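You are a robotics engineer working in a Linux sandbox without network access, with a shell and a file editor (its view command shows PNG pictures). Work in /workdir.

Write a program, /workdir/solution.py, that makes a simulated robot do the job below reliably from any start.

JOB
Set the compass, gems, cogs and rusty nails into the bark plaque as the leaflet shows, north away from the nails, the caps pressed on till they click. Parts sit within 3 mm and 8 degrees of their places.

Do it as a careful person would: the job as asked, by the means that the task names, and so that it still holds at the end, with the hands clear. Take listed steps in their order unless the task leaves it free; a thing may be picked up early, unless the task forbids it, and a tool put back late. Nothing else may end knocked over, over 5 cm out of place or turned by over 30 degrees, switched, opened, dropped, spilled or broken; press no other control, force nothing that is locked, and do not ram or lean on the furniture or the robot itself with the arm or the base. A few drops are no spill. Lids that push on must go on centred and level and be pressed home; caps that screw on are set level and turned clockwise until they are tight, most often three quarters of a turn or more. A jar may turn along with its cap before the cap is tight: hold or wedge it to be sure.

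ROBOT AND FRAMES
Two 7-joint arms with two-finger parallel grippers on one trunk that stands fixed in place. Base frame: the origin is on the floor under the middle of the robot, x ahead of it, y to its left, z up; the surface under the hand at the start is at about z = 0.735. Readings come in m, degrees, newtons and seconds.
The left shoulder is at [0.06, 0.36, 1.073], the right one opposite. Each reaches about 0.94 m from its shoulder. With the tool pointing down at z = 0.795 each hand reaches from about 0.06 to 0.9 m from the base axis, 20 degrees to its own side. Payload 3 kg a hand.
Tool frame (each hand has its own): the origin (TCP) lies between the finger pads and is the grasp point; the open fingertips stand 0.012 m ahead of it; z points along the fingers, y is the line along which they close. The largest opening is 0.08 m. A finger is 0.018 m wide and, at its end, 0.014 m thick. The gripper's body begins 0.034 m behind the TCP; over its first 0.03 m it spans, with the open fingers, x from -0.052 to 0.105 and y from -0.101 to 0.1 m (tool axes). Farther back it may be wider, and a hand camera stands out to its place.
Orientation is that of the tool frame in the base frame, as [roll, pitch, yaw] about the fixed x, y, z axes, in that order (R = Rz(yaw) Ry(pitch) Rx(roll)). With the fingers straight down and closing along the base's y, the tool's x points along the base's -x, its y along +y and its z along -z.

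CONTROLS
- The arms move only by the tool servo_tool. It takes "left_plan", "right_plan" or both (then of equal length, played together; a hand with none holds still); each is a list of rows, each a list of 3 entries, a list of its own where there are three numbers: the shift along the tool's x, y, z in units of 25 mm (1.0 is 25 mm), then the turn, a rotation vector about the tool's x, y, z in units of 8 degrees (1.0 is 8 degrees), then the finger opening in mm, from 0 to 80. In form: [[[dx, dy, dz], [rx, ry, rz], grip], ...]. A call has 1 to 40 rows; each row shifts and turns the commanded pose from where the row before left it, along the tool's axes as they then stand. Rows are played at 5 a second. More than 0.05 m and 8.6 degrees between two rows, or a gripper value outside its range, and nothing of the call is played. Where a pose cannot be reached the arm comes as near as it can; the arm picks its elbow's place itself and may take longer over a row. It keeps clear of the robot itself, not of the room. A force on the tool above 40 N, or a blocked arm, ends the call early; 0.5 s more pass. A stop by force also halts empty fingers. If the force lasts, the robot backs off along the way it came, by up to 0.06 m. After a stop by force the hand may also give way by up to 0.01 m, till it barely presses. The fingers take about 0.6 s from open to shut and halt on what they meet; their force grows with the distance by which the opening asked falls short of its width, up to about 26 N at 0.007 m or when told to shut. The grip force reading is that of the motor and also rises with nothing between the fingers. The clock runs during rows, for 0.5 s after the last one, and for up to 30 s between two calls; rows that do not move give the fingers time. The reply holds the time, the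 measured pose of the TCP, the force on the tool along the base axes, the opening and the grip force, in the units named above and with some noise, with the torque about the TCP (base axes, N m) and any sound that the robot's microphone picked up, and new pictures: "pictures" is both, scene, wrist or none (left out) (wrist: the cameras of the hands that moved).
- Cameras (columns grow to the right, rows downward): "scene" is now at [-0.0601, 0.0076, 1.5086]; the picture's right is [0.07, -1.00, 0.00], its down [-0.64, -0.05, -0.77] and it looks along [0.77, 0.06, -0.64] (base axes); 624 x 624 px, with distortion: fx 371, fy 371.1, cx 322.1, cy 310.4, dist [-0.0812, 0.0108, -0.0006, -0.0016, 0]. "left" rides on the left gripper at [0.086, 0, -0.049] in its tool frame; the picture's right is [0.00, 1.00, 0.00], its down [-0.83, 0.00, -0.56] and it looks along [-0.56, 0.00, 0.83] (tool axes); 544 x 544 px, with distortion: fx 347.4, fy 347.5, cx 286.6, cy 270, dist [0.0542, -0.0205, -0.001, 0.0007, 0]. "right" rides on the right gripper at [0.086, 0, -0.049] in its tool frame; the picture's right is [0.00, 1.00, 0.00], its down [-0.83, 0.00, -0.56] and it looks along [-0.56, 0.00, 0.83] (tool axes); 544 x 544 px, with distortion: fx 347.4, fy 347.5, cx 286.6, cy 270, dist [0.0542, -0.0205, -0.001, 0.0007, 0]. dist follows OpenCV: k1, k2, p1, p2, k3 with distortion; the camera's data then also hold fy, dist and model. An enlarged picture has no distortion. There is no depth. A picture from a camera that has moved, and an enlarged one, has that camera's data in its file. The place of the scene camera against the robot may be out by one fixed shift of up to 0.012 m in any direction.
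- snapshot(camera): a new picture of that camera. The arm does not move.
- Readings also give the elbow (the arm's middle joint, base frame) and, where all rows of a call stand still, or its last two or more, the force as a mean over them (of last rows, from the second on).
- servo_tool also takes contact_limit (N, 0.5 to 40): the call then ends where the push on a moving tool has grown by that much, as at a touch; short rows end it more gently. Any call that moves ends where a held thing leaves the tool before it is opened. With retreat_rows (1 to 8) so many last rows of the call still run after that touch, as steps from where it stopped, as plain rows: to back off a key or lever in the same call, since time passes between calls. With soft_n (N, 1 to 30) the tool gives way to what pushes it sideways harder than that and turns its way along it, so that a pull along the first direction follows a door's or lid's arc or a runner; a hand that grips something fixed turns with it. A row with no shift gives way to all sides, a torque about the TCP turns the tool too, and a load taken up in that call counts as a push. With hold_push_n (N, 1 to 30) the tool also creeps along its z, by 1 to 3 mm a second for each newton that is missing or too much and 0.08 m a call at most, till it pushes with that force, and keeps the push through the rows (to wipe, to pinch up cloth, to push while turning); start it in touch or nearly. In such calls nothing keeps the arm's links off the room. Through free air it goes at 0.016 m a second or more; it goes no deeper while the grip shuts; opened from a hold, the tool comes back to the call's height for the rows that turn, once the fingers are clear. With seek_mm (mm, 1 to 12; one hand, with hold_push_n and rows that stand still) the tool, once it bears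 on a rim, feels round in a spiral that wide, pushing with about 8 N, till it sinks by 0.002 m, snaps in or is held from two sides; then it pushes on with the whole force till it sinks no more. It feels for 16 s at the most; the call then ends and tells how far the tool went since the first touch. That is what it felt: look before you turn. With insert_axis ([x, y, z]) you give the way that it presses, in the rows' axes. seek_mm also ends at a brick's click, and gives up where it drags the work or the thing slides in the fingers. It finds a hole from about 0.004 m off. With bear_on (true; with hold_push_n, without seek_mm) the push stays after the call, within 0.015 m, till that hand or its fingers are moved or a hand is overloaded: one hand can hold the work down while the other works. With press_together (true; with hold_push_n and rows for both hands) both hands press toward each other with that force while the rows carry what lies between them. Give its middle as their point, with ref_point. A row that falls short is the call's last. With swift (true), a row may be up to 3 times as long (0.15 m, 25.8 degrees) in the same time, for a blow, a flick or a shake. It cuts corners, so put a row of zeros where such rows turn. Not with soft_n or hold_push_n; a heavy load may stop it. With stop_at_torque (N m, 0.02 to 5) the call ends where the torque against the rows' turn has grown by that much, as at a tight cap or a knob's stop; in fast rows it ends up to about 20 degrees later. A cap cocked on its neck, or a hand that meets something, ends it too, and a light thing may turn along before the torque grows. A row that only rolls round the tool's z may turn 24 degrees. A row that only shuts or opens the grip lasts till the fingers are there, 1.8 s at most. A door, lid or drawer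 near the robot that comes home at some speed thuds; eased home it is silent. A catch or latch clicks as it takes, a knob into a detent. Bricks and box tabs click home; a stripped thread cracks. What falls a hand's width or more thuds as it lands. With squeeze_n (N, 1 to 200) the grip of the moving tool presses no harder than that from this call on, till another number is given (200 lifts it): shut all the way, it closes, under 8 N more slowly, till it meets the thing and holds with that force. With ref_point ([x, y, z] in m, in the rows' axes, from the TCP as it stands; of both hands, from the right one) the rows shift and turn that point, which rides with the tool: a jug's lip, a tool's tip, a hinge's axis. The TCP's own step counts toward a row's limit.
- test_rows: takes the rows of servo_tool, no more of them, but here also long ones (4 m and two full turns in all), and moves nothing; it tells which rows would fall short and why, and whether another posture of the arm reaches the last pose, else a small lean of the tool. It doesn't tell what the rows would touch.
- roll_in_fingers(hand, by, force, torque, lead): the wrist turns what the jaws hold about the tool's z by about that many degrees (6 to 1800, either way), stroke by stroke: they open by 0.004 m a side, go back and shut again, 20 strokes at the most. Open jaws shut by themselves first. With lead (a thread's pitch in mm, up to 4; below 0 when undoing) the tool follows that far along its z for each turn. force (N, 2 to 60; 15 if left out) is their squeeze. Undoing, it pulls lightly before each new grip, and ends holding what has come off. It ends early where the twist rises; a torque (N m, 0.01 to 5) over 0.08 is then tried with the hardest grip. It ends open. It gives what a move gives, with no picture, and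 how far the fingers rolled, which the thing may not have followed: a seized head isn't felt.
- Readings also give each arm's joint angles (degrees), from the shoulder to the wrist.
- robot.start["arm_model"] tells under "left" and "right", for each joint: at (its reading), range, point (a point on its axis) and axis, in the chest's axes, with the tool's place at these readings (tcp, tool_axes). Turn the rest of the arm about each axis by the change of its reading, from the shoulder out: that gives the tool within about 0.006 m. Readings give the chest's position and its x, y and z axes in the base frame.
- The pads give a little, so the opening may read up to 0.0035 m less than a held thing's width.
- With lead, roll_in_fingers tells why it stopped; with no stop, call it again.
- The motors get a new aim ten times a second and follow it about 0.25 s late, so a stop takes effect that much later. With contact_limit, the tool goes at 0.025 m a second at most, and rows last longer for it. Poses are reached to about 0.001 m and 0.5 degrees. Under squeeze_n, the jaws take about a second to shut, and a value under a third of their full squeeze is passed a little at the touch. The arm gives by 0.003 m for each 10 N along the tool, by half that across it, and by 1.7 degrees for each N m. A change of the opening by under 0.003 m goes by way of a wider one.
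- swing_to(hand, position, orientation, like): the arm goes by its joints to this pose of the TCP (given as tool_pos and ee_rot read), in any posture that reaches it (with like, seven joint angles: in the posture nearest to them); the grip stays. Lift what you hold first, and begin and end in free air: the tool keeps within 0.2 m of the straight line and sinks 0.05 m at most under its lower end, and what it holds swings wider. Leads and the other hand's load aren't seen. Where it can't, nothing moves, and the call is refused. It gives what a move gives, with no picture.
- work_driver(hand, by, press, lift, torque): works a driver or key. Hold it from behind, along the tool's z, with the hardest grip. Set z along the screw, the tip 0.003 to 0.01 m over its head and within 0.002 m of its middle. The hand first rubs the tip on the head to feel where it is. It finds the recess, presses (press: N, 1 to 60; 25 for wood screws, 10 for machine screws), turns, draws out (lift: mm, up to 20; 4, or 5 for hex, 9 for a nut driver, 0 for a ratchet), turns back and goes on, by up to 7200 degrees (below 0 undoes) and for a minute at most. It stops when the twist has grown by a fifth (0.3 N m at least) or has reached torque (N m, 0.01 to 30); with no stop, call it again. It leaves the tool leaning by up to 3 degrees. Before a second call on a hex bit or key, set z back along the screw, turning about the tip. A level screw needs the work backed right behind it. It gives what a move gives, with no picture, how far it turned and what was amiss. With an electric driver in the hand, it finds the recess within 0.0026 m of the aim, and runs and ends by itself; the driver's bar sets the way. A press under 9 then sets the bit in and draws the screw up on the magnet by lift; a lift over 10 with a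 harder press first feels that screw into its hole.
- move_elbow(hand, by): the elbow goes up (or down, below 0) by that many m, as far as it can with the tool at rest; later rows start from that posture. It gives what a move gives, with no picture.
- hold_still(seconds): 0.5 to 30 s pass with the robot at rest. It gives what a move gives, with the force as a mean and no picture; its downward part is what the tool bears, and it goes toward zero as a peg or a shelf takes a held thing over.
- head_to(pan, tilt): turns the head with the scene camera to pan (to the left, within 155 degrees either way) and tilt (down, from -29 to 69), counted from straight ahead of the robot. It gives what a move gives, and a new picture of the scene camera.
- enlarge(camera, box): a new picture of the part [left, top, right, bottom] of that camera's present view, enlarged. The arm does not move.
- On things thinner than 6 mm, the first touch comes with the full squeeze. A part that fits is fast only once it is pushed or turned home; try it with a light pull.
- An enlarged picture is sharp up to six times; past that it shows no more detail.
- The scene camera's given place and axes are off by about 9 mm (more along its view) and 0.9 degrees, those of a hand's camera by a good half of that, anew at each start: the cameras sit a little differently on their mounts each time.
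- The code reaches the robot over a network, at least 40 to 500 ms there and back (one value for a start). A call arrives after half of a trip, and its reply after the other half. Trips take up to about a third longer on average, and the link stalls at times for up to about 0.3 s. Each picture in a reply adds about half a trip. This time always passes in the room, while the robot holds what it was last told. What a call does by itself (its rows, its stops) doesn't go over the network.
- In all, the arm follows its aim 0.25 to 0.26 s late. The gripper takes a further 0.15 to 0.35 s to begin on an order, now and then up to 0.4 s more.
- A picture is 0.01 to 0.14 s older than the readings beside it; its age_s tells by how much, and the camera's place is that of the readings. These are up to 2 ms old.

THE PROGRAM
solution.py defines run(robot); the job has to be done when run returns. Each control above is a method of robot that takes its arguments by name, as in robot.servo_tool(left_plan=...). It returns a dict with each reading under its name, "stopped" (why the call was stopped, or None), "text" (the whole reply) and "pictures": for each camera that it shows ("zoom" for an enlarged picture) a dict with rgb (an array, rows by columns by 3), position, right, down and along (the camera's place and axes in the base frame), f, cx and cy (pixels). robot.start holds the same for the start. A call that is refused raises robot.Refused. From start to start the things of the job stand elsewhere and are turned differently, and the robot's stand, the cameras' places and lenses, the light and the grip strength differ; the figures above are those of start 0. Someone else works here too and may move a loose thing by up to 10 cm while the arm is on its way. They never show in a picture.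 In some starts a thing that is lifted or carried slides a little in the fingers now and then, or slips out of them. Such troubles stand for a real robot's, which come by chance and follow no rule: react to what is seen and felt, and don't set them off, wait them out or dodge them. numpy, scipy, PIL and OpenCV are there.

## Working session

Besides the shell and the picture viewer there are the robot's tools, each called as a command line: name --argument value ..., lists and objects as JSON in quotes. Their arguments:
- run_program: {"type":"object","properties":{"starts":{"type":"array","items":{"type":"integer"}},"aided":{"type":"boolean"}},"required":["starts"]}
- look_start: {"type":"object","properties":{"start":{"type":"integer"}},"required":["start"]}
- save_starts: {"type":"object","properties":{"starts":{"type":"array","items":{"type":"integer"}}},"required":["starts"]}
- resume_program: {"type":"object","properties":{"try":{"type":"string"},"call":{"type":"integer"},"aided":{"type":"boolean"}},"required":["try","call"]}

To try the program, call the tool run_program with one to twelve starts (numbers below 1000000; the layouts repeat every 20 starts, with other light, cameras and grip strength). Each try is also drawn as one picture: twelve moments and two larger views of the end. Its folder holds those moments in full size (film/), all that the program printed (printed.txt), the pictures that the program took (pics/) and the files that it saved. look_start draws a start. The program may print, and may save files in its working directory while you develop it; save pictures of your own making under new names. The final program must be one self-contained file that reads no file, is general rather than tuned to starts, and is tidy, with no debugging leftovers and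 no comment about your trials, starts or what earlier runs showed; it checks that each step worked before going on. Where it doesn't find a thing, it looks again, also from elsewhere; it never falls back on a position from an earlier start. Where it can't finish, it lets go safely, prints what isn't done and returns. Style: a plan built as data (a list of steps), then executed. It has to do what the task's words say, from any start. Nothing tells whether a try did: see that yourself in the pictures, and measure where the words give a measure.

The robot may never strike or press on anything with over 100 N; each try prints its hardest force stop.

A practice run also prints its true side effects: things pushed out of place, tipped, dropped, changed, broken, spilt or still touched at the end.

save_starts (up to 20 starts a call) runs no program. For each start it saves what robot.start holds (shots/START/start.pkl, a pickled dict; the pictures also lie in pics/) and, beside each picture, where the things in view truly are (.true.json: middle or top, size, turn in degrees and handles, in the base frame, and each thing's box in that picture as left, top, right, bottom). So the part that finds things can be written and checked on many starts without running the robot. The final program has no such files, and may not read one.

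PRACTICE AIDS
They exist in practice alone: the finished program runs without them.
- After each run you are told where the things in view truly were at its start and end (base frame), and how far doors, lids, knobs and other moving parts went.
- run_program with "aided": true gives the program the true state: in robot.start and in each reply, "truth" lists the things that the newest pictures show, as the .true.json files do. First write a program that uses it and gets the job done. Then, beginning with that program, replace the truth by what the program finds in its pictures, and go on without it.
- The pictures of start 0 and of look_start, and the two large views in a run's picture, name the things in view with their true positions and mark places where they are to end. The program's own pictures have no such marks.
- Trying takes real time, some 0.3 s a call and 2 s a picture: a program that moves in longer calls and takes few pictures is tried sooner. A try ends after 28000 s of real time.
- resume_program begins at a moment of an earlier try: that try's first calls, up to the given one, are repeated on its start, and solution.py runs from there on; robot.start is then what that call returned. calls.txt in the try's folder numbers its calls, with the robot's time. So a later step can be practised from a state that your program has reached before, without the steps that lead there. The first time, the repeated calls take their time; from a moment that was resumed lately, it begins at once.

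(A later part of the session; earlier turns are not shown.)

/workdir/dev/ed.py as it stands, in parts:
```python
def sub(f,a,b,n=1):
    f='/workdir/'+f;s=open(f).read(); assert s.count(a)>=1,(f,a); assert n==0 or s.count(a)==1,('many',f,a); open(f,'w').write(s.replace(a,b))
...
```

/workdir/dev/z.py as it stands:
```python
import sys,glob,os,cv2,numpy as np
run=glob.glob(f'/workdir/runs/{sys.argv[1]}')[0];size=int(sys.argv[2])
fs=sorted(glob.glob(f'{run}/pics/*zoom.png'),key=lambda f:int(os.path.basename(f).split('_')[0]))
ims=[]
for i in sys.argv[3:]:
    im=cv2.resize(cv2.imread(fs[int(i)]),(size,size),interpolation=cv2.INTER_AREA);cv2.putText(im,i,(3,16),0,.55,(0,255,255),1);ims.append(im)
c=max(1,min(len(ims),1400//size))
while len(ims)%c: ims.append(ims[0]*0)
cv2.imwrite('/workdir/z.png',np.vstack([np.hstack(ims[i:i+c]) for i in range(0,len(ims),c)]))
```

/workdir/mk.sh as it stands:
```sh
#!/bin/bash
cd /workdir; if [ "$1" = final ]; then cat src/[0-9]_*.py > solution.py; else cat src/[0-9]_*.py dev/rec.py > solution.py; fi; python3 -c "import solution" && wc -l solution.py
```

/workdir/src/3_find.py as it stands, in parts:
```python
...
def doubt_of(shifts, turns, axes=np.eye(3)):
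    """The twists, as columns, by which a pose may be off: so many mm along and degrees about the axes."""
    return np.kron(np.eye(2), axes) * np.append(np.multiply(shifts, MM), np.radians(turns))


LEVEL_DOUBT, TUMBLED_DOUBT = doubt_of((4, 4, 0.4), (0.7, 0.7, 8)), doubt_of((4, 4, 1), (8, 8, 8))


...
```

```bash
cd /workdir && cat src/7_*.py
```

```text
# ------------------------------------------------------------------------------------- the job

ATTEMPTS = 8
HOVER = 0.045               # how far short of a part the hand stops for a last look
HEAD_LOOKS = [np.array([-0.04, y, BOARD]) for y in (-0.28, 0, 0.28)]
FAR_LOOKS = [np.array([-0.33, y, TABLE]) for y in (-0.28, 0, 0.28)]
HAND_LOOKS = [np.array([x, y, BOARD]) for x, y in ((0.13, 0), (-0.04, 0), (0.13, 0.2), (-0.04, 0.2), (0.05, 0.36),
                                                   (0.13, -0.2), (-0.04, -0.2), (0.05, -0.36))]


class Worker:
    """The robot at its work, and what it knows of the parts."""

    def __init__(self, robot):
        self.robot = robot
        self.arms = [Arm(robot, "right"), Arm(robot, "left")]
        self.head = Camera(robot, "scene", np.eye(4))
        self.arm = None                 # the one that is over the board
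        self.held = None                # the kind of part in its fingers, and the grip
        self.fixtures = list(FIXTURES)
        self.first_views, self.bare_plaque = [], None
        self.drift = np.eye(4)          # of the plaque between its cleats
        self.loose, self.seated = [], {}

    def room(self, without=()):
        parts = [*self.loose, *self.seated.values()]
        return Room(self.fixtures + [part.block for part in parts if part not in without])

    def use(self, arm):
        """Clears the board for this arm or, with None, for the head's view."""
        if self.arm not in (arm, None):
            self.arm.park(self.room())
        self.arm = arm
        return arm

    def nearest_arm(self, *places):
        def cost(arm):
            slack = [arm.slack(tool_pose(place)) for place in places]
            return sum(max(0.03 - value, 0) for value in slack) - slack[0] / 20 + 0.008 * (arm is not self.arm)
        return self.use(min(self.arms, key=cost))

    # --- getting ready

    def get_ready(self):
        paths = [arm.path([raised(arm.aim, max(arm.rest_pose[2, 3] - arm.aim[2, 3], 0)), arm.rest_pose], 0.045)
                 for arm in self.arms]
        for arm, path in zip(self.arms, paths):
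            arm.opening = 0.08
            arm.play(path)
            arm.rest_joints = arm.joints
        self.find_plaque()
        self.first_views = [self.head.view(place, 0.19) for place in HEAD_LOOKS]
        self.bare_plaque = self.plaque_view()
        self.fixtures.append(find_leaflet(self.first_views[1]))
        for arm in reversed(self.arms):
            self.use(arm).calibrate(self.head.plaque, self.room())
        self.loose = survey([(view, place, 0.25) for view, place in zip(self.first_views, HEAD_LOOKS)],
                            self.wanted(), [])

    def find_plaque(self):
        for pan, tilt in ((0, 47), (25, 45), (-25, 45), (0, 58), (50, 45), (-50, 45)):
            self.head.carrier = stated_pose(self.robot.head_to(pan=pan, tilt=tilt)["pictures"]["scene"])
            eye, along = self.head.carrier[:3, 3], self.head.carrier[:3, 2]
            self.head.plaque = shift(*(eye + along * (TABLE_IN_BASE - TABLE - eye[2]) / along[2]))
            score, pose = match_plaque(self.head.view(np.zeros(3), 0.36), 0.25, range(-30, 31, 5))
            if score > 0.5:
                self.head.plaque = self.head.plaque @ pose
                return self.head.calibrate([self.head.plaque_shot()], np.array([1e-5] * 5 + [0.1]),
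                                           np.repeat([0.01, 0.016], 3))
        raise Setback("the plaque is nowhere to be seen")

    def plaque_view(self):
        return self.head.view(np.zeros(3), 0.125)

    def track_plaque(self):
        view = self.plaque_view()
        if (drift := plaque_drift(self.bare_plaque, view)) is not None:
            self.drift = drift
        return view

    def seat(self, step):
        return self.drift @ step.seat

    # --- looking for parts

    def wanted(self):
        return [step.kind for step in PLAN if step not in self.seated]

    def head_looks(self, far=False):
        self.use(None)
        looks = [(self.head.view(place, 0.19), place, 0.25, first) for place, first in zip(HEAD_LOOKS, self.first_views)]
        return looks + [(self.head.view(place, 0.19), place, 0.22) for place in FAR_LOOKS if far]

    def hand_looks(self, place):
        self.nearest_arm(place).face(place, 0.05, self.room(), reach=0.24)
        return [(self.arm.camera.view(place, 0.15), place, 0.14)]

    def guesses(self, kind):
        """Yields likely poses of a part of this kind, looking farther and closer as they prove wrong."""
        wrong = []

        def offer(parts):
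            for part in parts[:1]:
                yield part
                wrong.append(Part(kind, part.pose))

        yield from offer([part for part in self.loose if part.kind is kind])
        wrong.clear()
        for far in (False, True):
            self.loose = survey(self.head_looks(far), self.wanted(), [*self.seated.values(), *wrong])
            yield from offer([part for part in self.loose if part.kind is kind])
        for place in HAND_LOOKS:
            known = [*self.seated.values(), *(part for part in self.loose if part.kind is not kind), *wrong]
            yield from offer(survey(self.hand_looks(place), [kind], known))

    def inspect(self, guess, seat):
        """Looks at a part from close by until its pose is plain. Gives the part and the views, or None."""
        kind, target, views = guess.kind, guess.middle, []
        arm = self.nearest_arm(target, seat[:3, 3])
        arm.opening = 0.08
        for _ in range(4):
            arm.face(target, kind.radius, self.room([guess]), views, 0.2 if kind is NAIL else 0.16)
            views.append(arm.camera.view(target, kind.size + 0.025))
            part = identify(kind, views, target, 0.021)
            if part.score < 0.35:
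                return None
            if part.score > 0.5 and len(views) >= 2 + (kind.domed and part.tilt > 8):
                return part, views
            if part.score > 0.6:
                target = part.middle
        return None

    def find(self, kind, seat):
        for guess in self.guesses(kind):
            found = self.inspect(guess, seat)
            self.loose = [part for part in self.loose if part is not guess]
            if found:
                part, views = found
                if all(other.kind is not kind or distance(other.pose, part.pose) > 8 * MM
                       for other in self.seated.values()):
                    self.loose.insert(0, part)
                    return part, views
        raise Missing(f"the {kind.name} cannot be found")

    # --- planning a move

    def ways_down(self, part, step, room):
        """(cost, rough grip or not, function that lists where a grip can let go) for each sort of move."""
        kind, spots = part.kind, free_spots(part, room)
        ways = [(0, False, lambda grip: seatings(kind, self.seat(step), grip, room))] if step else []
        ways.append((5, False, lambda grip: set_downs(kind, grip, spots, room)))
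        if kind.domed and part.tilt > 45:
            ways += [(cost, rough, lambda grip: set_downs(kind, grip, spots, room, on_side=True))
                     for cost, rough in ((10, False), (11, True))]
        return ways

    def choose(self, part, step, handled):
        """The best grip, and whether it takes the part straight to its seat; None if there is none."""
        kind, room = part.kind, self.room([part])
        arms = {arm: float(arm is not self.arm) for arm in self.arms}

        def best(way):
            toll, rough, releases = way
            known, failed = {}, []

            def with_release(grip):
                key = grip if kind.period or rough or kind is NAIL else (grip.arm, grip.style)
                if key not in known:
                    known[key] = releases(grip)
                return [(cost, replace(grip, release=tool)) for cost, tool in known[key][:1]]

            options = grips(part, arms, rough)
            for test in (with_release, partial(fitting, kind, room))[::-1 if toll else 1]:
                options = cheapest_first(options, test)
            for cost, grip in options:
                if len(failed) > 25:
                    break
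                if all(other.arm is not grip.arm or twist_angle(other.tool, grip.tool) > 12 for other in failed):
                    arm, hover = self.use(grip.arm), grip.tool @ shift(0, 0, -HOVER)
                    if arm.reaches(*arm.route(arm.aim, hover, room, 0.08), grip.tool,
                                   *arm.route(grip.tool, grip.release, room, grip.opening)):
                        return [(cost, (grip, toll == 0))]
                    failed.append(grip)
            return []

        ways = [(way[0] + (way[0] > 0) * (part.tilt < 8) * min(2 * handled, 8), way)
                for way in self.ways_down(part, step, room)]
        return next(cheapest_first(ways, best, 2 * TOO_COSTLY), (0, None))[1]

    def covering(self, part):
        """A loose part that lies over this one, or None."""
        above = np.vstack([apply(part.pose, part.kind.shells[0] * share) + UP * height
                           for share in (0.3, 0.6, 0.9) for height in np.arange(6, 25, 3) * MM])
        return next((other for other in self.loose if other is not part and other.score > 0.55
                     and other.middle[2] > part.middle[2] + 4 * MM and Room([other.block]).gaps(above).min() < 0), None)

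    # --- moving a part

    def pick_up(self, part, views, grip):
        kind, arm = part.kind, self.use(grip.arm)
        arm.opening = grip.opening
        arm.travel(grip.tool @ shift(0, 0, -HOVER), self.room(), rest=3)
        view = arm.camera.view(part.middle, kind.size + 0.012)
        pose = refine(kind, part.pose, [*views, view], TUMBLED_DOUBT if part.tilt > 8 else LEVEL_DOUBT)
        if visible_edges(kind, pose, view)[1] > 0.7 and agreement(kind, pose, [view]) < 0.25:
            raise Setback(f"the {kind.name} is no longer where it was")
        tool = pose @ inverse(grip.hold)
        if arm.creep(tool @ shift(0, 0, -0.018), 5, 5 * MM) or arm.creep(tool, 5, 3 * MM):
            if distance(arm.at, tool) > 2.5 * MM:
                raise Setback(f"the fingers met something on the way to the {kind.name}")
        arm.grip(0)
        hold = inverse(arm.at) @ pose
        hold[1, 3] = 0
        grip = replace(grip, tool=arm.at, hold=hold)
        if not -5 * MM < arm.width - width_across(kind, hold) < 2.5 * MM or arm.width < 1.5 * MM:
            raise Setback(f"the fingers did not close on the {kind.name}")
        self.loose.remove(part)
        self.held = kind, grip
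        if arm.creep(raised(arm.aim, 0.02), 10, 4 * MM):
            self.check_hold()
            arm.creep(grip.tool, 5)
            self.held = None
            raise Setback(f"the {kind.name} is caught")
        arm.move(raised(arm.aim, 0.025), stride=0.015)
        self.check_hold()

    def check_hold(self):
        """Feels whether the part is still in the fingers, and looks how it sits there."""
        (kind, grip), arm = self.held, self.arm
        if arm.width < max(1.5 * MM, kind.radius):
            self.held = None
            raise Setback(f"the {kind.name} slipped out of the fingers")
        pose = arm.at @ grip.hold
        part = held_fit(kind, pose, arm.at, arm.camera.view(pose[:3, 3], kind.size + 0.012))
        if part.score > 0.35:
            grip.hold = inverse(arm.at) @ part.pose

    def carry(self, releases, height):
        """Goes to this height over the best of the release poses that is in reach, and gives that pose."""
        arm, room = self.arm, self.room()
        yaw = arm.coordinates(arm.aim)[3]
        for _, tool in sorted(releases, key=lambda r: r[0] + abs(arm.coordinates(r[1])[3] - yaw) / 250)[:10]:
            route = arm.route(arm.aim, raised(tool, height), room, arm.width)
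            if arm.reaches(*route, tool):
                arm.move(*route, stride=0.035, rest=3)
                return tool
        return None

    def open_hand(self, rise=0.0):
        arm, self.held = self.arm, None
        arm.grip(min(arm.width + RELEASE + MM, 0.08), rise)
        arm.creep(raised(arm.aim, 0.016), 8, 4 * MM)
        arm.move(raised(arm.aim, 0.035), stride=0.02)

    def put_down(self):
        """Sets the part in the hand down where there is room to take it anew."""
        (kind, grip), arm = self.held, self.arm
        for _, _, releases in self.ways_down(Part(kind, grip.tool @ grip.hold), None, self.room()):
            if (tool := self.carry(releases(grip), 0.03)) is not None:
                break
        else:
            tool = grip.tool
            arm.travel(raised(tool, 0.03), self.room())
        arm.creep(raised(tool, 6 * MM), 4, 5 * MM) or arm.creep(raised(tool, -1.5 * MM), 3, 1.5 * MM)
        pose = arm.at @ grip.hold
        self.open_hand()
        self.loose.insert(0, Part(kind, pose, 1))

    def insert(self, step, tool):
        """Lowers the part in the hand into its seat, feeling for the way in if it catches."""
        (kind, grip), arm = self.held, self.arm
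        goal = tool @ grip.hold
        for _ in range(3):
            self.check_hold()
            tool = goal @ inverse(grip.hold)
            if arm.slack(tool) < 0 or self.room().hand_gap(raised(tool, 1.5 * MM), arm.width + 3 * MM) < 0:
                raise Setback(f"the {kind.name} has shifted too far in the fingers")
            arm.heard = ""
            for height, stride in ((step.entry + 7 * MM, 4 * MM), (step.entry + 2 * MM, 2 * MM),
                                   (0 if kind is NAIL else -2 * MM, 2 * MM)):
                if arm.creep(raised(tool, height), 4, stride):
                    break
            deep_enough = tool[2, 3] + max(2.4 * MM, 0.4 * step.entry)
            if arm.at[2, 3] > deep_enough and arm.width > kind.radius and kind is not NAIL:
                arm.seek()
                arm.creep(raised(arm.aim, tool[2, 3] - arm.at[2, 3] - 2 * MM))
            if arm.at[2, 3] < deep_enough:
                return
            arm.creep(raised(arm.aim, step.entry + 0.014), 15, 4 * MM)
        raise Setback(f"the {kind.name} does not go in")

    def press_home(self):
        """Presses the cap till it clicks or, if no click is heard, till it holds against a light pull."""
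        arm = self.arm
        for push in (16, 28):
            arm.creep(raised(arm.aim, -(3 + 0.3 * push) * MM), push, 1.2 * MM)
            if "snap" in arm.heard or "click" in arm.heard:
                return
        arm.creep(raised(arm.aim, MM), 40)
        if not arm.creep(raised(arm.aim, 4 * MM), 3, MM):
            raise Setback("the cap does not click home")

    def look_at_seat(self, step):
        """The part as seen at its seat, from up to three sides if a doubt remains."""
        kind, place, views = step.kind, step.seat[:3, 3], []
        arm = self.nearest_arm(place)
        arm.opening = 0.08
        while True:
            arm.face(place, kind.radius, self.room([self.seated.get(step)]), views, 0.2 if kind is NAIL else 0.16)
            views.append(arm.camera.view(place, kind.size + 0.012))
            part = seated_fit(kind, self.seat(step), views)
            if not in_seat(part, self.seat(step)):
                self.track_plaque()
            if part.score > 0.4 and in_seat(part, self.seat(step)) or len(views) == 3:
                return part

    def move_part(self, part, views, step, handled=0):
        """Takes a part to the step's seat, or else to a better place. Tells whether it went to the seat."""
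        if not (choice := self.choose(part, step, handled)):
            raise Setback(f"there is no way to take hold of the {part.kind.name}")
        grip, direct = choice
        self.pick_up(part, views, grip)
        tool = None
        if direct:
            self.track_plaque()
            tool = self.carry(seatings(part.kind, self.seat(step), self.held[1], self.room()), step.entry + 0.02)
        if tool is None:
            self.put_down()
            return False
        self.insert(step, tool)
        if step.clicks:
            self.press_home()
            self.seated[step] = Part(step.kind, self.seat(step), 1)
        self.open_hand(0 if step.clicks else max(self.arm.at[2, 3] - self.arm.aim[2, 3], 0) + 0.7 * MM)
        return True

    def attempt(self, step, handled):
        part, views = self.find(step.kind, step.seat)
        if step.clicks or not in_seat(part, self.seat(step), 1 + handled / 20):
            if cover := self.covering(part):
                self.loose.sort(key=lambda other: other is not cover)
                self.move_part(*self.find(cover.kind, cover.pose), None)
                return
            if not self.move_part(part, views, step, handled) or step.clicks:
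                return
            part = self.look_at_seat(step)
            if part.score < 0.35:
                raise Setback(f"the {step.kind.name} is not in its seat")
            self.loose.insert(0, part)
            if not in_seat(part, self.seat(step)):
                return
        self.loose.remove(part)
        self.seated[step] = replace(part, score=1)

    def let_go(self):
        """Puts down what the hand holds, and lifts the hand clear."""
        if not (arm := self.arm):
            return
        try:
            arm.play([arm.aim])
            if self.held and arm.width > 1.5 * MM:
                arm.creep(raised(arm.aim, 0.025), 15, 4 * MM)
                self.put_down()
        except (Setback, self.robot.Refused):
            arm.creep(raised(arm.aim, TABLE - arm.aim[2, 3]), 4, 4 * MM)
        if arm.at[2, 3] < 0.05 or self.held:
            self.open_hand()

    def do(self, step):
        for handled in range(ATTEMPTS):
            if step in self.seated:
                return
            try:
                self.attempt(step, handled)
            except Missing as setback:
                return print(f"{step.name}: {setback}")
            except (Setback, self.robot.Refused) as setback:
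                print(f"{step.name}: {setback}")
                self.let_go()
                self.loose = survey(self.head_looks(), self.wanted(), list(self.seated.values()))

    def review(self):
        """Looks over the plaque and forgets the steps that no longer hold."""
        self.use(None)
        view = self.track_plaque()
        covered = [kind for step in self.seated for kind in step.after]
        for step in [step for step in self.seated if step.kind not in covered]:
            part = seated_fit(step.kind, self.seat(step), [view])
            if part.score < 0.4 or not in_seat(part, self.seat(step)):
                part = self.look_at_seat(step)
                if part.score < 0.25 or not in_seat(part, self.seat(step), 1.3):
                    del self.seated[step]

    def ready_for(self, step):
        return all(other in self.seated for other in PLAN if other.kind in step.after)


def run(robot):
    worker = Worker(robot)
    try:
        worker.get_ready()
        for _ in range(3):
            for step in PLAN:
                if worker.ready_for(step):
                    worker.do(step)
            worker.review()
            if not worker.wanted():
                break
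    except (Setback, robot.Refused) as setback:
        print(f"Stopping: {setback}")
    try:
        worker.let_go()
        worker.use(None)
    except (Setback, robot.Refused) as setback:
        print(f"The hand is not clear: {setback}")
    undone = [step.name for step in PLAN if step not in worker.seated]
    print("Not done: " + "; ".join(undone) if undone else "The plaque is complete.")
```

```bash
cd /workdir/dev && ls && cat rec.py exp.py e_nail.py anom.py seg.sh ed.py
```

```text
H.npy
anom.py
ba.py
ba2.py
calfit.py
collect.py
cols.py
data.py
dims.py
dims2.py
dims3.py
e_nail.py
ed.py
exp.py
lib.py
meas.py
mini.py
plq.py
rec.py
seg.sh
t4.py
tcal.py
tclose.py
tdrift.py
tplan.py
tspin.py
tsurvey.py
x5.npy
x5t.npy
z.py


# ======== DEV RECORDER
import pickle as _pk, time as _time, traceback as _tb, os as _os, sys as _sys
_LOG = {'views': [], 'calls': [], 'notes': []}
_F = [None]
np.set_printoptions(suppress=True, linewidth=200, precision=1)
def _p(*a):
    if _F[0] is None: _F[0] = open('trace.txt', 'w')
    print(*a, file=_F[0], flush=True)
class _Rec:
    def __init__(s, r): s._r = r; s.start = r.start; s.Refused = r.Refused; s.nz = 0; s.n = 0; s.truth = r.start.get('truth'); s.t = 0
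    def __getattr__(s, n):
        f = getattr(s._r, n)
        def g(**k):
            s.n += 1
            d = f(**k)
            if d.get('truth') is not None: s.truth = d['truth']
            s.t = d.get('time_s', s.t)
            if n == 'enlarge': s.nz += 1
            ex = [l for l in d['text'].split('\n') if not l.startswith(('left_', 'right_', 'left j', 'right j', 'time', 'chest', 'head', 'every row', 'stops so far')) and 'times; it has' not in l]
            side = 'left' if 'left_plan' in k or k.get('hand') == 'left' else 'right'
            if n in ('servo_tool', 'swing_to'):
                _p('   .', s.t, side[0], n[:2], len(k.get(side + '_plan', [])), {a: b for a, b in k.items() if 'plan' not in a}, d[side + '_tool_pos'], d[side + '_ee_rot'], 'w', d[side + '_gripper_width'], 'F', d[side + '_ft_force'], 'q', [round(q) for q in d[side + '_joint angles']], *ex)
            elif ex: _p('   .', n, *[e[:260] for e in ex])
            return d
        return g
_pic0 = Camera.picture
def _pic(self, points):
    p = _pic0(self, points)
    _LOG['views'].append(dict(i=self.robot.nz - 1, cam=self.name, carrier=self.carrier, mount=self.mount, plaque=self.plaque, gain=self.gain, f=p['f'], cx=p['cx'], cy=p['cy'], truth=self.robot.truth, tag=_TAG[0], t=self.robot.t, middle=np.mean(points, 0), by=[f.name for f in _tb.extract_stack()[-6:-1]]))
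    return p
Camera.picture = _pic
_TAG = ['']

_NAMES={'bezel':BEZEL,'compass':COMPASS,'teal':TEAL_GEM,'orange':ORANGE_GEM,'large brass':LARGE_COG,'copper':MEDIUM_COG,'small steel':SMALL_COG,'dome cap':CAP,'nail':NAIL}
_TP=[None]
def _kind_of(n):
    for k,v in _NAMES.items():
        if k in n: return v
def _desc(p):
    if p is None: return 'None'
    r=_TAG[1]; s=f"{p.kind.name} {p.middle*1000} T{p.tilt:.0f} yaw{np.degrees(np.arctan2(p.pose[1,0],p.pose[0,0])) if p.kind is not NAIL else np.degrees(np.arctan2(p.pose[1,2],p.pose[0,2])):.0f} s{p.score:.2f}"
    for t in r.truth or []:
        if t['name']=='bark plaque' and _TP[0] is None: _TP[0]=np.array([*t['centre'][:2],0.775])
    if _TP[0] is not None:
        c=[(np.linalg.norm(np.array(t['centre'])-_TP[0]-p.middle),i,t) for i,t in enumerate(r.truth or []) if 'centre' in t and _kind_of(t['name']) is p.kind]
        if c:
            t=min(c)[2]; s+=f" | err {(p.middle-np.array(t['centre'])+_TP[0])*1000} T{t.get('tilt')} yaw{t.get('yaw',t.get('turn'))}"
    return s
def _hook(cls,name,before=None,after=None):
    f=getattr(cls,name) if isinstance(cls,type) else cls[name]
    def g(*a,**k):
        t0=_time.process_time()
        if before: _p(f'> {name}',before(*a,**k))
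        try: r=f(*a,**k)
        except Setback as e: _p(f'! {name}',e); raise
        if after: _p(f'< {name}',after(r,*a,**k),f'[{_time.process_time()-t0:.1f}s z{_TAG[1].nz-1}]')
        return r
    if isinstance(cls,type): setattr(cls,name,g)
    else: cls[name]=g
def _gd(g): return f"{g.arm.side} {g.arm.coordinates(g.tool)*[1000,1000,1000,1,1,1]} style {tuple(map(float,g.style))} open {g.opening*1000:.0f}"
_hook(Worker,'attempt',lambda s,st,h:f'======== {st.name} #{h} t={_TAG[1].t} call={_TAG[1].n}')
_hook(Worker,'choose',None,lambda r,*a:(_gd(r[0])+f' direct={r[1]}') if r else 'NONE')
_hook(Worker,'put_down',lambda s:'')
_hook(Worker,'let_go',lambda s:'')
_hook(Worker,'review',lambda s:'=========')
_hook(Worker,'insert',lambda s,st,t:str(s.arm.coordinates(t)*[1000,1000,1000,1,1,1]),lambda r,s,st,t:str(s.arm.coordinates(s.arm.at)*[1000,1000,1000,1,1,1]))
_hook(globals(),'survey',None,lambda r,*a:''.join('\n      '+_desc(p) for p in r))
_hook(globals(),'held_fit',None,lambda r,k,pose,tool,v:_desc(r)+f' moved {(inverse(tool)@r.pose-inverse(tool)@pose)[:3,3]*1000} {twist_angle(r.pose,pose):.1f}deg')
_hook(globals(),'seated_fit',None,lambda r,k,st,v:_desc(r)+f' off {(r.pose-st)[:3,3]*1000} ok={in_seat(r,st)}')
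_hook(globals(),'plaque_drift',None,lambda r,*a:None if r is None else f'{r[:2,3]*1000} {np.degrees(r[1,0]):.2f}')
_ins0=Worker.inspect
_id0=identify
def _ins(self,guess,seat):
    global identify
    def idf(*a,**k):
        t0=_time.process_time();r=_id0(*a,**k);_p('  id',_desc(r),f'[{_time.process_time()-t0:.1f}s z{_TAG[1].nz-1}]');return r
    identify=idf
    try: return _ins0(self,guess,seat)
    finally: identify=_id0
Worker.inspect=_ins
_play0=Arm.play
def _play(self,poses,**k):
    r=_play0(self,poses,**k);_LOG['calls'].append((self.side,len(poses),k,r,self.at,self.aim));return r
Arm.play=_play
_run0 = run
def run(robot):
    r = _Rec(robot); _LOG['robot'] = None; _TAG.append(r)
    try: _run0(r)
    except Exception: print(_tb.format_exc()); _p(_tb.format_exc())
    _pk.dump(_LOG, open('log.pkl', 'wb'))
    _p('END t', r.t, 'cpu', _time.process_time(), 'zooms', r.nz)
"""exp.py run script: builds solution.py = program + recorder + restored calibration + script(w)"""
import sys,glob,pickle,numpy as np
L=pickle.load(open(f'/workdir/runs/{sys.argv[1]}/log.pkl','rb'))
cal={v['cam']:{k:np.array(v[k]).tolist() for k in ('plaque','mount','gain','carrier')} for v in L['views']}
src=''.join(open(f).read() for f in sorted(glob.glob('/workdir/src/[0-9]_*.py')))
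src+=f'''
_CAL={cal}
{open(sys.argv[2]).read()}
def run(robot):
    robot.start.setdefault('pictures',{{}});robot.start['arm_model']={pickle.load(open('/workdir/shots/0/start.pkl','rb'))['arm_model']}
    robot.start.setdefault('chest position',[0,0,1.073])
    w=Worker(robot)
    for c in (w.head,*(a.camera for a in w.arms)):
        c.plaque,c.mount,c.gain=(np.array(_CAL[c.name][k]) for k in ('plaque','mount','gain'))
    w.head.carrier=np.array(_CAL['scene']['carrier'])
    for a in w.arms: a.rest_joints=np.array([-5,-26,-15,151,-8,54,-35.])
    w.bare_plaque=w.plaque_view()
    script(w)
'''+open('/workdir/dev/rec.py').read()
open('/workdir/solution.py','w').write(src)
def script(w):
    a=w.use(w.arms[1]);room=w.room()
    for x,up in ((-.071,0.),(-.092,.0005),(-.05,.001)):
        a.opening=.012;t=tool_pose((x,0,.012),-90)
        a.travel(raised(t,.04),room);a.creep(raised(t,.006),4,.004);s=a.creep(raised(t,-.002),3,.001)
        z=a.at[2,3];a.grip(0,up);w0=a.width;z1=a.at[2,3]
        a.creep(raised(a.aim,.008),10,.002);w1=a.width;a.play([a.aim]*25);w2=a.width
        a.camera.view(a.at[:3,3],.03)
        a.creep(raised(a.aim,-.007),4);a.grip(.012);a.move(raised(a.aim,.04))
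        print(x,up,s,np.round(np.array([z,z1,w0,w1,w2])*1000,1))
import sys,glob,re
import numpy as np
def vec(s): return np.array(s.split(),float)
for r in sorted(glob.glob(f'/workdir/runs/{sys.argv[1]}')):
    L=open(r+'/trace.txt').read().split('\n');print('==',r.split('/')[-1],L[-2]);head=None
    for l in L:
        show=False
        if l.startswith('> attempt'):
            head=l[19:]; show='#0' not in l
            if show: print(' ',head);head=None
            continue
        if l.startswith('! attempt') or 'passed its limit' in l or 'Traceback' in l or 'fall short' in l or 'blocked' in l: show=True
        if l.startswith('< choose') and ('False' in l or 'NONE' in l or float(re.search(r'\[([\d.]+)s',l)[1])>8): show=True
        if l.startswith(('  id','< held_fit')):
            s=float(re.search(r' s(-?\d\.\d\d)',l)[1]);e=re.search(r'err \[([^]]*)\]',l)
            show=s<.5 or e is None or np.linalg.norm(vec(e[1]))>2.3
            if m:=re.search(r'moved \[([^]]*)\] ([\d.]+)',l): show|=np.linalg.norm(vec(m[1]))>1.3 or float(m[2])>4
        if l.startswith('< seated_fit') and 'nail' not in l: show=float(re.search(r' s(-?\d\.\d\d)',l)[1])<.3 or 'False' in l
        if 'seek_mm' in l: l='   SEEK '+l[l.index(']',l.index(' q ['))+1:];show=True
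        if show:
            if head: print(' ',head);head=None
            print('    ',re.sub(r' +',' ',re.sub(r' q \[[^]]*\]','',l))[:190])
#!/bin/bash
# seg.sh run 'pattern' nlines [skip]
grep -A$3 -m1 -F "$2" /workdir/runs/$1/trace.txt | tail -n +${4:-1} | sed -E 's/ q \[[^]]*\]//; s/ +/ /g; s/contact_limit/cl/; s/\(right hand\)|\(left hand\)//; s/the force on the tool changed by as much as was asked.*/TOUCH/; s/.insert_axis.: \[[^]]*\]//' | cut -c1-190
def sub(f,a,b,n=1):
    f='/workdir/'+f;s=open(f).read(); assert s.count(a)>=1,(f,a); assert n==0 or s.count(a)==1,('many',f,a); open(f,'w').write(s.replace(a,b))
def between(f,a,b,new):
    f='/workdir/'+f;s=open(f).read(); i=s.index(a); j=s.index(b,i) if b else len(s); open(f,'w').write(s[:i]+new+s[j:])
```

resume_program --try "012_start0" --call 390

```text
start 0: the program ran to its end; ended at 693 s after 34 calls; force stops 1, the hardest at 40 N; side effects: none; picture: runs/013_start0/film.png
truly, at the start (base frame, m): brass bezel middle [0.47, -0.092, 0.756], turned 40.0 degrees; large compass middle [0.754, -0.263, 0.761], turned -65.0 degrees; teal resin gem middle [0.663, -0.136, 0.762], turned 168.0 degrees; orange resin gem middle [0.744, -0.094, 0.762], turned -89.0 degrees; large brass cog middle [0.466, 0.079, 0.75], turned 22.0 degrees; medium copper cog middle [0.594, -0.094, 0.757], turned 135.0 degrees; small steel cog middle [0.483, -0.219, 0.757], turned 64.0 degrees; long rusty nail middle [0.602, 0.225, 0.768], turned -90.0 degrees; long rusty nail middle [0.65, 0.225, 0.768], turned -90.0 degrees; long rusty nail middle [0.698, 0.225, 0.768], turned -90.0 degrees; black dome cap middle [0.433, -0.024, 0.742], turned 26.0 degrees; black dome cap middle [0.596, 0.125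, 0.76], turned -129.0 degrees; black dome cap middle [0.544, 0.122, 0.76], turned 124.0 degrees; bark plaque middle [0.622, 0.025, 0.772], turned -90.0 degrees; plaque work board middle [0.627, 0.025, 0.751], turned -90.0 degrees; blue work t-shirt middle [0.629, 0.551, 0.785], its own corners (two of the hem, then the upper outer ends) [[0.586, 0.453, 0.741], [0.605, 0.485, 0.74], [0.669, 0.455, 0.769], [0.654, 0.455, 0.743]], the middle of its top edge [0.651, 0.61, 0.818], 12% lying open
truly, at the end (base frame, m): brass bezel middle [0.695, 0.013, 0.776], turned 15.0 degrees; large compass middle [0.694, 0.014, 0.784], turned -90.0 degrees; teal resin gem middle [0.681, 0.062, 0.779], turned 169.0 degrees; orange resin gem middle [0.651, -0.015, 0.779], turned -88.0 degrees; large brass cog middle [0.631, 0.053, 0.779], turned -90.0 degrees; medium copper cog middle [0.622, 0.013, 0.779], turned -90.0 degrees; small steel cog middle [0.606, -0.013, 0.779], turned 70.0 degrees; long rusty nail middle [0.552, 0.023, 0.775], turned -90.0 degrees; long rusty nail middle [0.531, 0.028, 0.775], turned 90.0 degrees; long rusty nail middle [0.573, 0.028, 0.775], turned 90.0 degrees; black dome cap middle [0.622, 0.014, 0.79], turned 25.0 degrees; black dome cap middle [0.631, 0.053, 0.79], turned -123.0 degrees; black dome cap middle [0.606, -0.013, 0.79], turned 126.0 degrees; bark plaque middle [0.623, 0.025, 0.772], turned -90.0 degrees; plaque work board middle [0.627, 0.025, 0.751], turned -90.0 degrees; plaque leaflet middle [0.895, 0.05, 0.868], turned -91.0 degrees
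-0.071 0.0 True [15.8 15.9  0.   0.   0. ]
-0.092 0.0005 True [16.  16.1  0.   0.   0. ]
-0.05 0.001 True [13.3 15.9  0.1  0.1  0.1]
```

```bash
cd /workdir && cat runs/013_start0/trace.txt | sed -E 's/ q \[[^]]*\]//; s/ +/ /g; s/contact_limit/cl/; s/the force on the tool changed by as much as was asked.*/TOUCH/' | cut -c1-220; ls runs/013_start0/pics; python3 dev/z.py 013_start0 500 1 2 3
```

```text
 . snapshot taken
 . snapshot taken
 . snapshot taken
 . 634.1 l se 14 {} [0.5534, 0.0275, 0.824] [-180.0, 0.0, 89.9] w 0.0124 F [-0.8, 0.2, 0.2]
 . 636.8 l se 10 {'cl': 4} [0.5529, 0.0271, 0.7909] [-180.0, 0.0, 89.9] w 0.0124 F [0.0, 0.3, -0.4]
 . 638.4 l se 9 {'cl': 3} [0.5527, 0.0273, 0.7899] [-180.0, 0.0, 89.9] w 0.0124 F [-0.1, 0.4, 0.3] stopped in row 4 (left hand): TOUCH
 . 639.9 l se 3 {} [0.5527, 0.0274, 0.79] [-180.0, 0.0, 89.9] w 0.0 F [-0.2, 0.1, 1.7]
 . 641.8 l se 6 {'cl': 10} [0.5523, 0.0274, 0.7973] [-180.0, 0.0, 89.9] w 0.0 F [0.2, 0.6, -0.3]
 . 647.5 l se 25 {} [0.5522, 0.0274, 0.7973] [-180.0, 0.0, 89.9] w 0.0 F [0.0, -0.3, -0.5]
 . 649.6 l se 5 {'cl': 4} [0.5523, 0.0264, 0.7916] [-180.0, 0.0, 89.9] w 0.0 F [-0.1, -0.2, 0.4]
 . 651.1 l se 3 {} [0.5522, 0.0264, 0.7915] [-180.0, 0.0, 89.9] w 0.0122 F [0.4, 0.0, 0.4]
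 . 652.4 l se 3 {} [0.5525, 0.0266, 0.8304] [-180.0, 0.0, 89.9] w 0.0122 F [-0.7, -0.5, 0.6]
 . 653.7 l se 3 {} [0.532, 0.027, 0.8257] [-180.0, 0.0, 89.9] w 0.0122 F [-0.1, 0.7, -1.0]
 . 656.4 l se 10 {'cl': 4} [0.5314, 0.0273, 0.7922] [-180.0, 0.0, 89.9] w 0.0122 F [-0.2, 0.3, 0.3]
 . 658.2 l se 10 {'cl': 3} [0.5319, 0.0271, 0.7901] [-180.0, 0.0, 89.9] w 0.0122 F [-0.2, 0.2, 0.0] stopped in row 6 (left hand): TOUCH
 . 660.0 l se 3 {} [0.5319, 0.0271, 0.7902] [-180.0, 0.0, 89.9] w 0.0 F [0.3, 0.3, 0.5]
 . 661.9 l se 6 {'cl': 10} [0.5312, 0.0269, 0.7982] [-180.0, 0.0, 89.9] w 0.0 F [0.3, 0.0, 0.0]
 . 667.6 l se 25 {} [0.5312, 0.0269, 0.7982] [-180.0, 0.0, 89.9] w 0.0 F [-0.7, -0.2, -0.2]
 . 669.6 l se 5 {'cl': 4} [0.5312, 0.0272, 0.7912] [-180.0, 0.0, 89.9] w 0.0 F [-1.1, -0.3, -0.2]
 . 671.4 l se 3 {} [0.5311, 0.0272, 0.7912] [-180.0, 0.0, 89.9] w 0.012 F [-0.4, 0.6, -0.4]
 . 672.7 l se 3 {} [0.5314, 0.0277, 0.8306] [-180.0, 0.0, 89.9] w 0.012 F [-0.1, -0.4, 0.5]
 . 674.0 l se 3 {} [0.5738, 0.0276, 0.8251] [-180.0, 0.0, 89.9] w 0.012 F [0.3, 0.3, 0.3]
 . 676.7 l se 10 {'cl': 4} [0.574, 0.0271, 0.7917] [-180.0, 0.0, 89.9] w 0.012 F [0.3, 0.6, 0.3]
 . 678.8 l se 10 {'cl': 3} [0.5739, 0.0274, 0.7874] [-180.0, 0.0, 89.9] w 0.0119 F [0.7, -0.5, 0.9] stopped in row 7 (left hand): TOUCH
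 . 680.4 l se 3 {} [0.5736, 0.0272, 0.79] [-180.0, 0.0, 89.9] w 0.0001 F [-0.6, 1.5, 3.4] stopped in row 3 (left hand): the force on the tool passed its limit at 40 N (the readings are from after the stop); the commanded
 . 682.3 l se 6 {'cl': 10} [0.5738, 0.027, 0.7966] [-180.0, 0.0, 89.9] w 0.0001 F [-0.2, 0.0, -0.4]
 . 688.0 l se 25 {} [0.5738, 0.027, 0.7966] [-180.0, 0.0, 89.9] w 0.0001 F [0.9, 0.2, 0.4]
 . 690.4 l se 5 {'cl': 4} [0.5734, 0.0274, 0.79] [-180.0, 0.0, 89.9] w 0.0001 F [-0.2, 0.2, -0.1] stopped in row 5 (left hand): TOUCH
 . 691.9 l se 3 {} [0.5735, 0.0274, 0.79] [-180.0, 0.0, 89.9] w 0.0118 F [-0.1, 0.0, -0.4]
 . 693.2 l se 3 {} [0.5738, 0.0275, 0.8296] [-180.0, 0.0, 89.9] w 0.0118 F [-0.6, 0.0, 0.1]
END t 693.2 cpu 1.249166851 zooms 4
438_right.json
438_right.png
439_left.json
439_left.png
440_scene.json
440_scene.png
441_zoom.json
441_zoom.png
448_zoom.json
448_zoom.png
459_zoom.json
459_zoom.png
469_zoom.json
469_zoom.png
```

View /workdir/z.png

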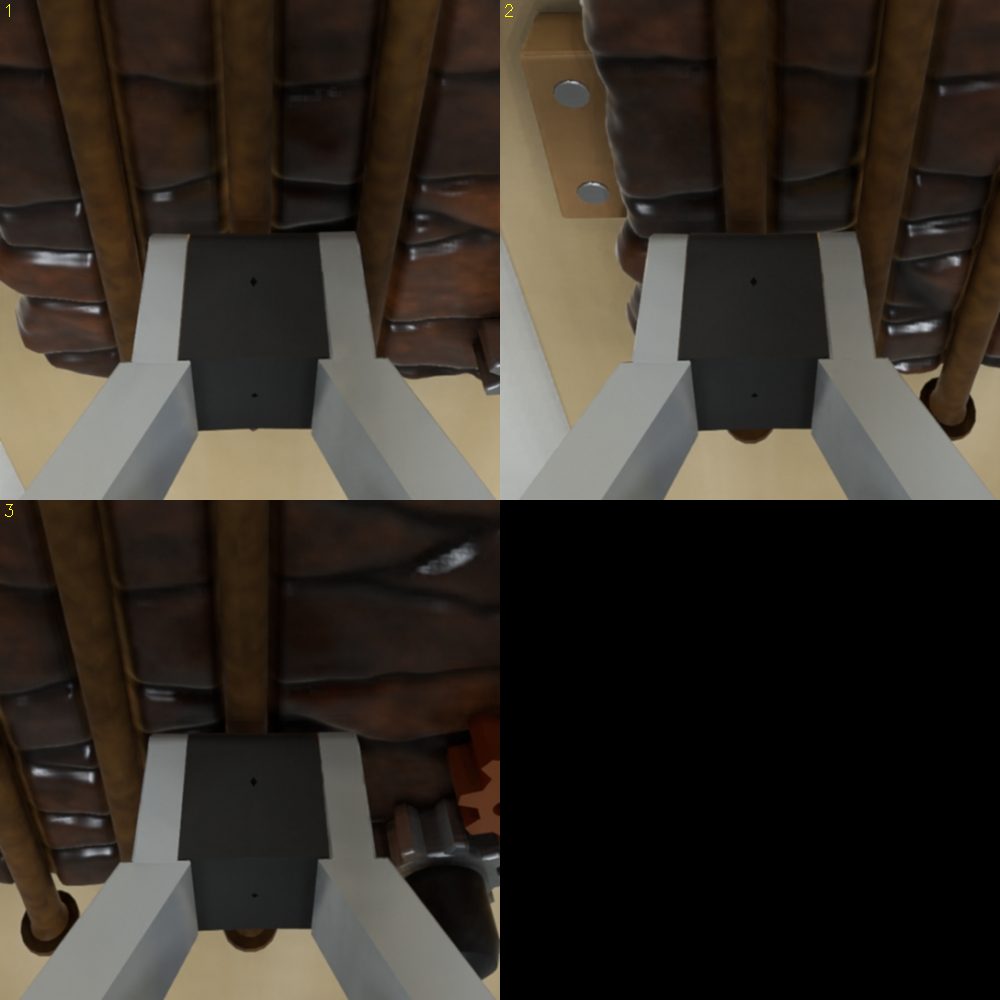

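```bash
cd /workdir/dev && python3 - <<'E'
from ed import *
sub('src/3_find.py','''LEVEL_DOUBT, TUMBLED_DOUBT = doubt_of((4, 4, 0.4), (0.7, 0.7, 8)), doubt_of((4, 4, 1), (8, 8, 8))
''','''LEVEL_DOUBT = doubt_of((4, 4, 0.4), (0.7, 0.7, 8))
TUMBLED_DOUBT = doubt_of((4, 4, 1), (8, 8, 8))
PERCHED_DOUBT = doubt_of((3, 3, 3), (8, 8, 8))
''')
E
grep -n "support(" ../src/*.py; cat t4.py; cat tplan.py; cat lib.py | head -60; cd ..; ./mk.sh; dev/seg.sh 012_start4 'cap onto the pin of the small cog #0' 30
```

```text
from data import *
class Fake:
    Refused=KeyError
    def __init__(s,n): s.start=pickle.load(open(f'/workdir/shots/{n}/start.pkl','rb'))
    def test_rows(s,**k): return {'text':''}
r=RUNS[0];L=load(r);tp=true_plaque(L);w=Worker(Fake(4))
for a in w.arms: a.camera.plaque=shift(*tp);a.park=lambda room:None
vs=[(view(v),v['middle'],.25) for v in L['views'] if v['tag']=='survey']
lf=find_leaflet(vs[1][0]);w.fixtures.append(lf);print(tp,(lf.pose@shift(-.05,0,-.15))[:3,3]*1000,lf.pose[:3,:3])
p=[p for p in part_views() if p['run']=='4' and p['t']['tilt']>50][0]
V=[view(v) for v in p['vs']];b=identify(p['kind'],V,p['c'],.006,True);print(b.middle*1000,b.pose[:3,2],p['t'])
mont([draw(v,b,.04,400) for v in V],3,400,'/workdir/z.png')
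room=w.room()
for rough in (False,True):
    G=list(grips(b,{a:0 for a in w.arms},rough));F=[(c+c2,g2) for c,g in G for c2,g2 in fitting(CAP,room,g) if c2<20]
    print(len(G),len(F))
    for c,g in sorted(F,key=lambda f:f[0])[:6]: print(round(c,1),g.arm.side,g.arm.coordinates(g.tool)[3:],g.style,g.arm.slack(g.tool))
    F=sorted([(room.hand_gap(g.tool,width_across(CAP,g.hold)+.004),c,g) for c,g in G],key=lambda f:-f[0])
    for gap,c,g in F[:6]: print(round(gap*1000,1),round(c,1),g.arm.side,g.arm.coordinates(g.tool)[3:],g.style,g.arm.slack(g.tool))

for gap,c,g in F[:8]:
    pts,pad=hand_points(round(width_across(CAP,g.hold)*1000+4));gp=room.gaps(apply(g.tool,pts),pad);i=gp.argmin();print(pts[i]*1000,apply(g.tool,pts[i])*1000,gp[i]*1000)
print([t for v in L['views'] for t in v['truth'] or [] if 'plaque' in t['name']][0])
vs=[view(v) for v in L['views'] if v['tag']=='cal']
xs,ys=np.arange(.2,.05,-.0004),np.arange(.09,-.09,-.0004)
ims=[]
for v in vs[:4]+V:
    im=np.uint8(np.clip(v.from_above(v.rgb,xs,ys,0)*1.4,0,255))[...,::-1].copy()
    cv2.rectangle(im,(75,220),(375,600),(0,255,0),1);ims.append(im)
mont(ims,3,450,'/workdir/z.png')
from data import *
import time
class Fake:
    Refused=KeyError
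    def __init__(s,n): s.start=pickle.load(open(f'/workdir/shots/{n}/start.pkl','rb'))
    def test_rows(s,**k): return {'text':''}
P=part_views()
sel=sys.argv[1:]
for r in RUNS:
    n=r.split('start')[1]
    if sel and n not in sel: continue
    L=load(r);tp=true_plaque(L);w=Worker(Fake(n));t0=time.time()
    for a in w.arms: a.camera.plaque=shift(*tp);a.park=lambda room:None
    vs=[(view(v),v['middle'],.25) for v in L['views'] if v['tag']=='survey']
    w.fixtures.append(find_leaflet(vs[1][0]));w.loose=survey(vs,w.wanted(),[])
    T=[(kind_of(t['name']),np.array(t['centre'])-tp) for t in all_truth(L)]
    bad=[(p.kind.name,round(p.score,2),round(e*1000)) for p in w.loose for e in [min(np.linalg.norm(c-p.middle) for k,c in T if k is p.kind)] if e>.005 or p.score<.6]
    print('==',n,'survey %.0fs'%(time.time()-t0),len(w.loose),bad)
    for p in P:
        if p['run']==n and p['t']['tilt']:
            b=identify(p['kind'],[view(v) for v in p['vs']],p['c'],.006,True)
            if (n,p['t']['tilt'])==('6',89): b.pose=shift(.1625,.094,-.0325)@turn('x',90)
            w.loose=[b]+[q for q in w.loose if not (q.kind is b.kind and distance(q.pose,b.pose)<.035)]
    w.arm=w.arms[0];o=[]
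    for st in PLAN:
        part=next((p for p in w.loose if p.kind is st.kind),None);t0=time.time()
        if not part: continue
        if c:=w.covering(part): o.append('COVER '+c.kind.name+str(bool(w.choose(c,None,0))));c.pose=shift(-.1,-.2,-.019)@turn('x',90)
        c=w.choose(part,st,0)
        o.append(f"{st.kind.name[:3]}{'(T%d)'%part.tilt if part.tilt>8 else ''} "+(f"{c[0].arm.side[0]}{'' if c[1] else '*'} %d,%d"%tuple(c[0].arm.coordinates(c[0].tool)[3:5].round())+(' s%g,%g,%g'%c[0].style if any(c[0].style[1:]) or part.tilt>8 else '') if c else 'NONE')+(' %.0fs'%(time.time()-t0) if time.time()-t0>2 else ''))
        w.loose.remove(part);w.seated[st]=Part(st.kind,st.seat,1)
    print(' | '.join(o))
import glob,sys,types
m=types.ModuleType('sol');sys.modules['sol']=m
src=''.join(open(f).read() for f in sorted(glob.glob('/workdir/src/[0-9]_*.py')))
open('/tmp/sol_all.py','w').write(src)
exec(compile(src,'/tmp/sol_all.py','exec'),m.__dict__)
globals().update({k:v for k,v in m.__dict__.items() if not k.startswith('__')});sol=m
import pickle
np.set_printoptions(suppress=True,linewidth=200,precision=2)
1751 solution.py
> attempt ======== cap onto the pin of the small cog #0 t=473.9 call=335
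 . 478.9 l se 21 {} [0.8225, 0.0549, 0.8182] [179.6, 12.0, 160.0] w 0.0799 F [0.8, 0.4, -0.3]
 id cap [182.6 -30.5 -31.7] T121 yaw-111 s0.83 | err [0.6 0.5 0.3] T118 yaw162.0 [0.5s z92]
 . 482.1 l se 8 {} [0.818, 0.1057, 0.8512] [179.7, 11.8, 120.0] w 0.0799 F [-0.2, 0.1, -0.4]
 id cap [182.9 -30.6 -31.9] T121 yaw-107 s0.77 | err [0.9 0.4 0.1] T118 yaw162.0 [0.8s z93]
< choose NONE [4.2s z93]
! attempt there is no way to take hold of the cap
> let_go 
 . 488.2 l se 1 {} [0.818, 0.1055, 0.8512] [179.7, 11.8, 120.0] w 0.0799 F [-0.2, -0.6, -0.8]
 . 491.6 l se 14 {} [0.4196, 0.4999, 1.0271] [-179.9, 0.6, 159.8] w 0.0799 F [0.0, 1.6, 0.0]
< survey 
 nail [ -8. 207.5 -19. ] T0 yaw-90 s0.85 | err [ 12. 7.5 -12. ] T0 yaw-90.0
 nail [ 27.9 201.3 -7. ] T0 yaw-89 s0.85 | err [-0.1 1.3 0. ] T0 yaw-90.0
 nail [ 89.2 206.9 -19. ] T0 yaw-90 s0.82 | err [ 13.2 6.9 -12. ] T0 yaw-90.0
 cap [181.5 -31. -31.7] T122 yaw-113 s0.70 | err [-0.5 0. 0.3] T118 yaw162.0 [4.1s z96]
> attempt ======== cap onto the pin of the small cog #1 t=491.6 call=346
 . 500.8 l se 18 {} [0.8223, 0.0542, 0.8161] [180.0, 12.0, 159.9] w 0.0799 F [-0.1, 0.6, -0.6]
 id cap [182.7 -30.5 -31.7] T121 yaw-110 s0.84 | err [0.7 0.5 0.3] T118 yaw162.0 [0.7s z97]
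 . 504.3 l se 8 {} [0.8184, 0.1055, 0.8481] [-179.9, 11.9, 119.9] w 0.0799 F [-0.2, 0.6, 0.2]
 id cap [182.9 -30.6 -31.9] T120 yaw-110 s0.81 | err [0.9 0.4 0.1] T118 yaw162.0 [0.8s z98]
< choose NONE [3.2s z98]
! attempt there is no way to take hold of the cap
> let_go 
 . 509.4 l se 1 {} [0.8184, 0.1054, 0.8482] [-179.9, 11.9, 120.0] w 0.0799 F [0.6, -0.3, 0.4]
 . 512.8 l se 14 {} [0.4205, 0.5008, 1.0287] [-179.8, 0.7, 159.9] w 0.0799 F [-0.2, 0.0, 0.3]
 . 514.5 l sw 0 {'hand': 'left', 'position': [0.42000000000000015, 0.49999999999999967, 1.0299999999999998], 'orientation': [180.0, 0.0, 160.00000000000003], 'like': [-6.9, -26.2, -14.0, 151
< survey 
 nail [ 27.9 201.4 -7. ] T0 yaw-89 s0.85 | err [-0.1 1.4 0. ] T0 yaw-90.0
 nail [ -8.2 207.5 -19. ] T0 yaw-90 s0.84 | err [ 11.8 7.5 -12. ] T0 yaw-90.0
 nail [ 89.2 206.9 -19. ] T0 yaw-90 s0.82 | err [ 13.2 6.9 -12. ] T0 yaw-90.0
 cap [181.5 -30.9 -31.7] T121 yaw-114 s0.70 | err [-0.5 0.1 0.3] T118 yaw162.0 [3.8s z101]
```

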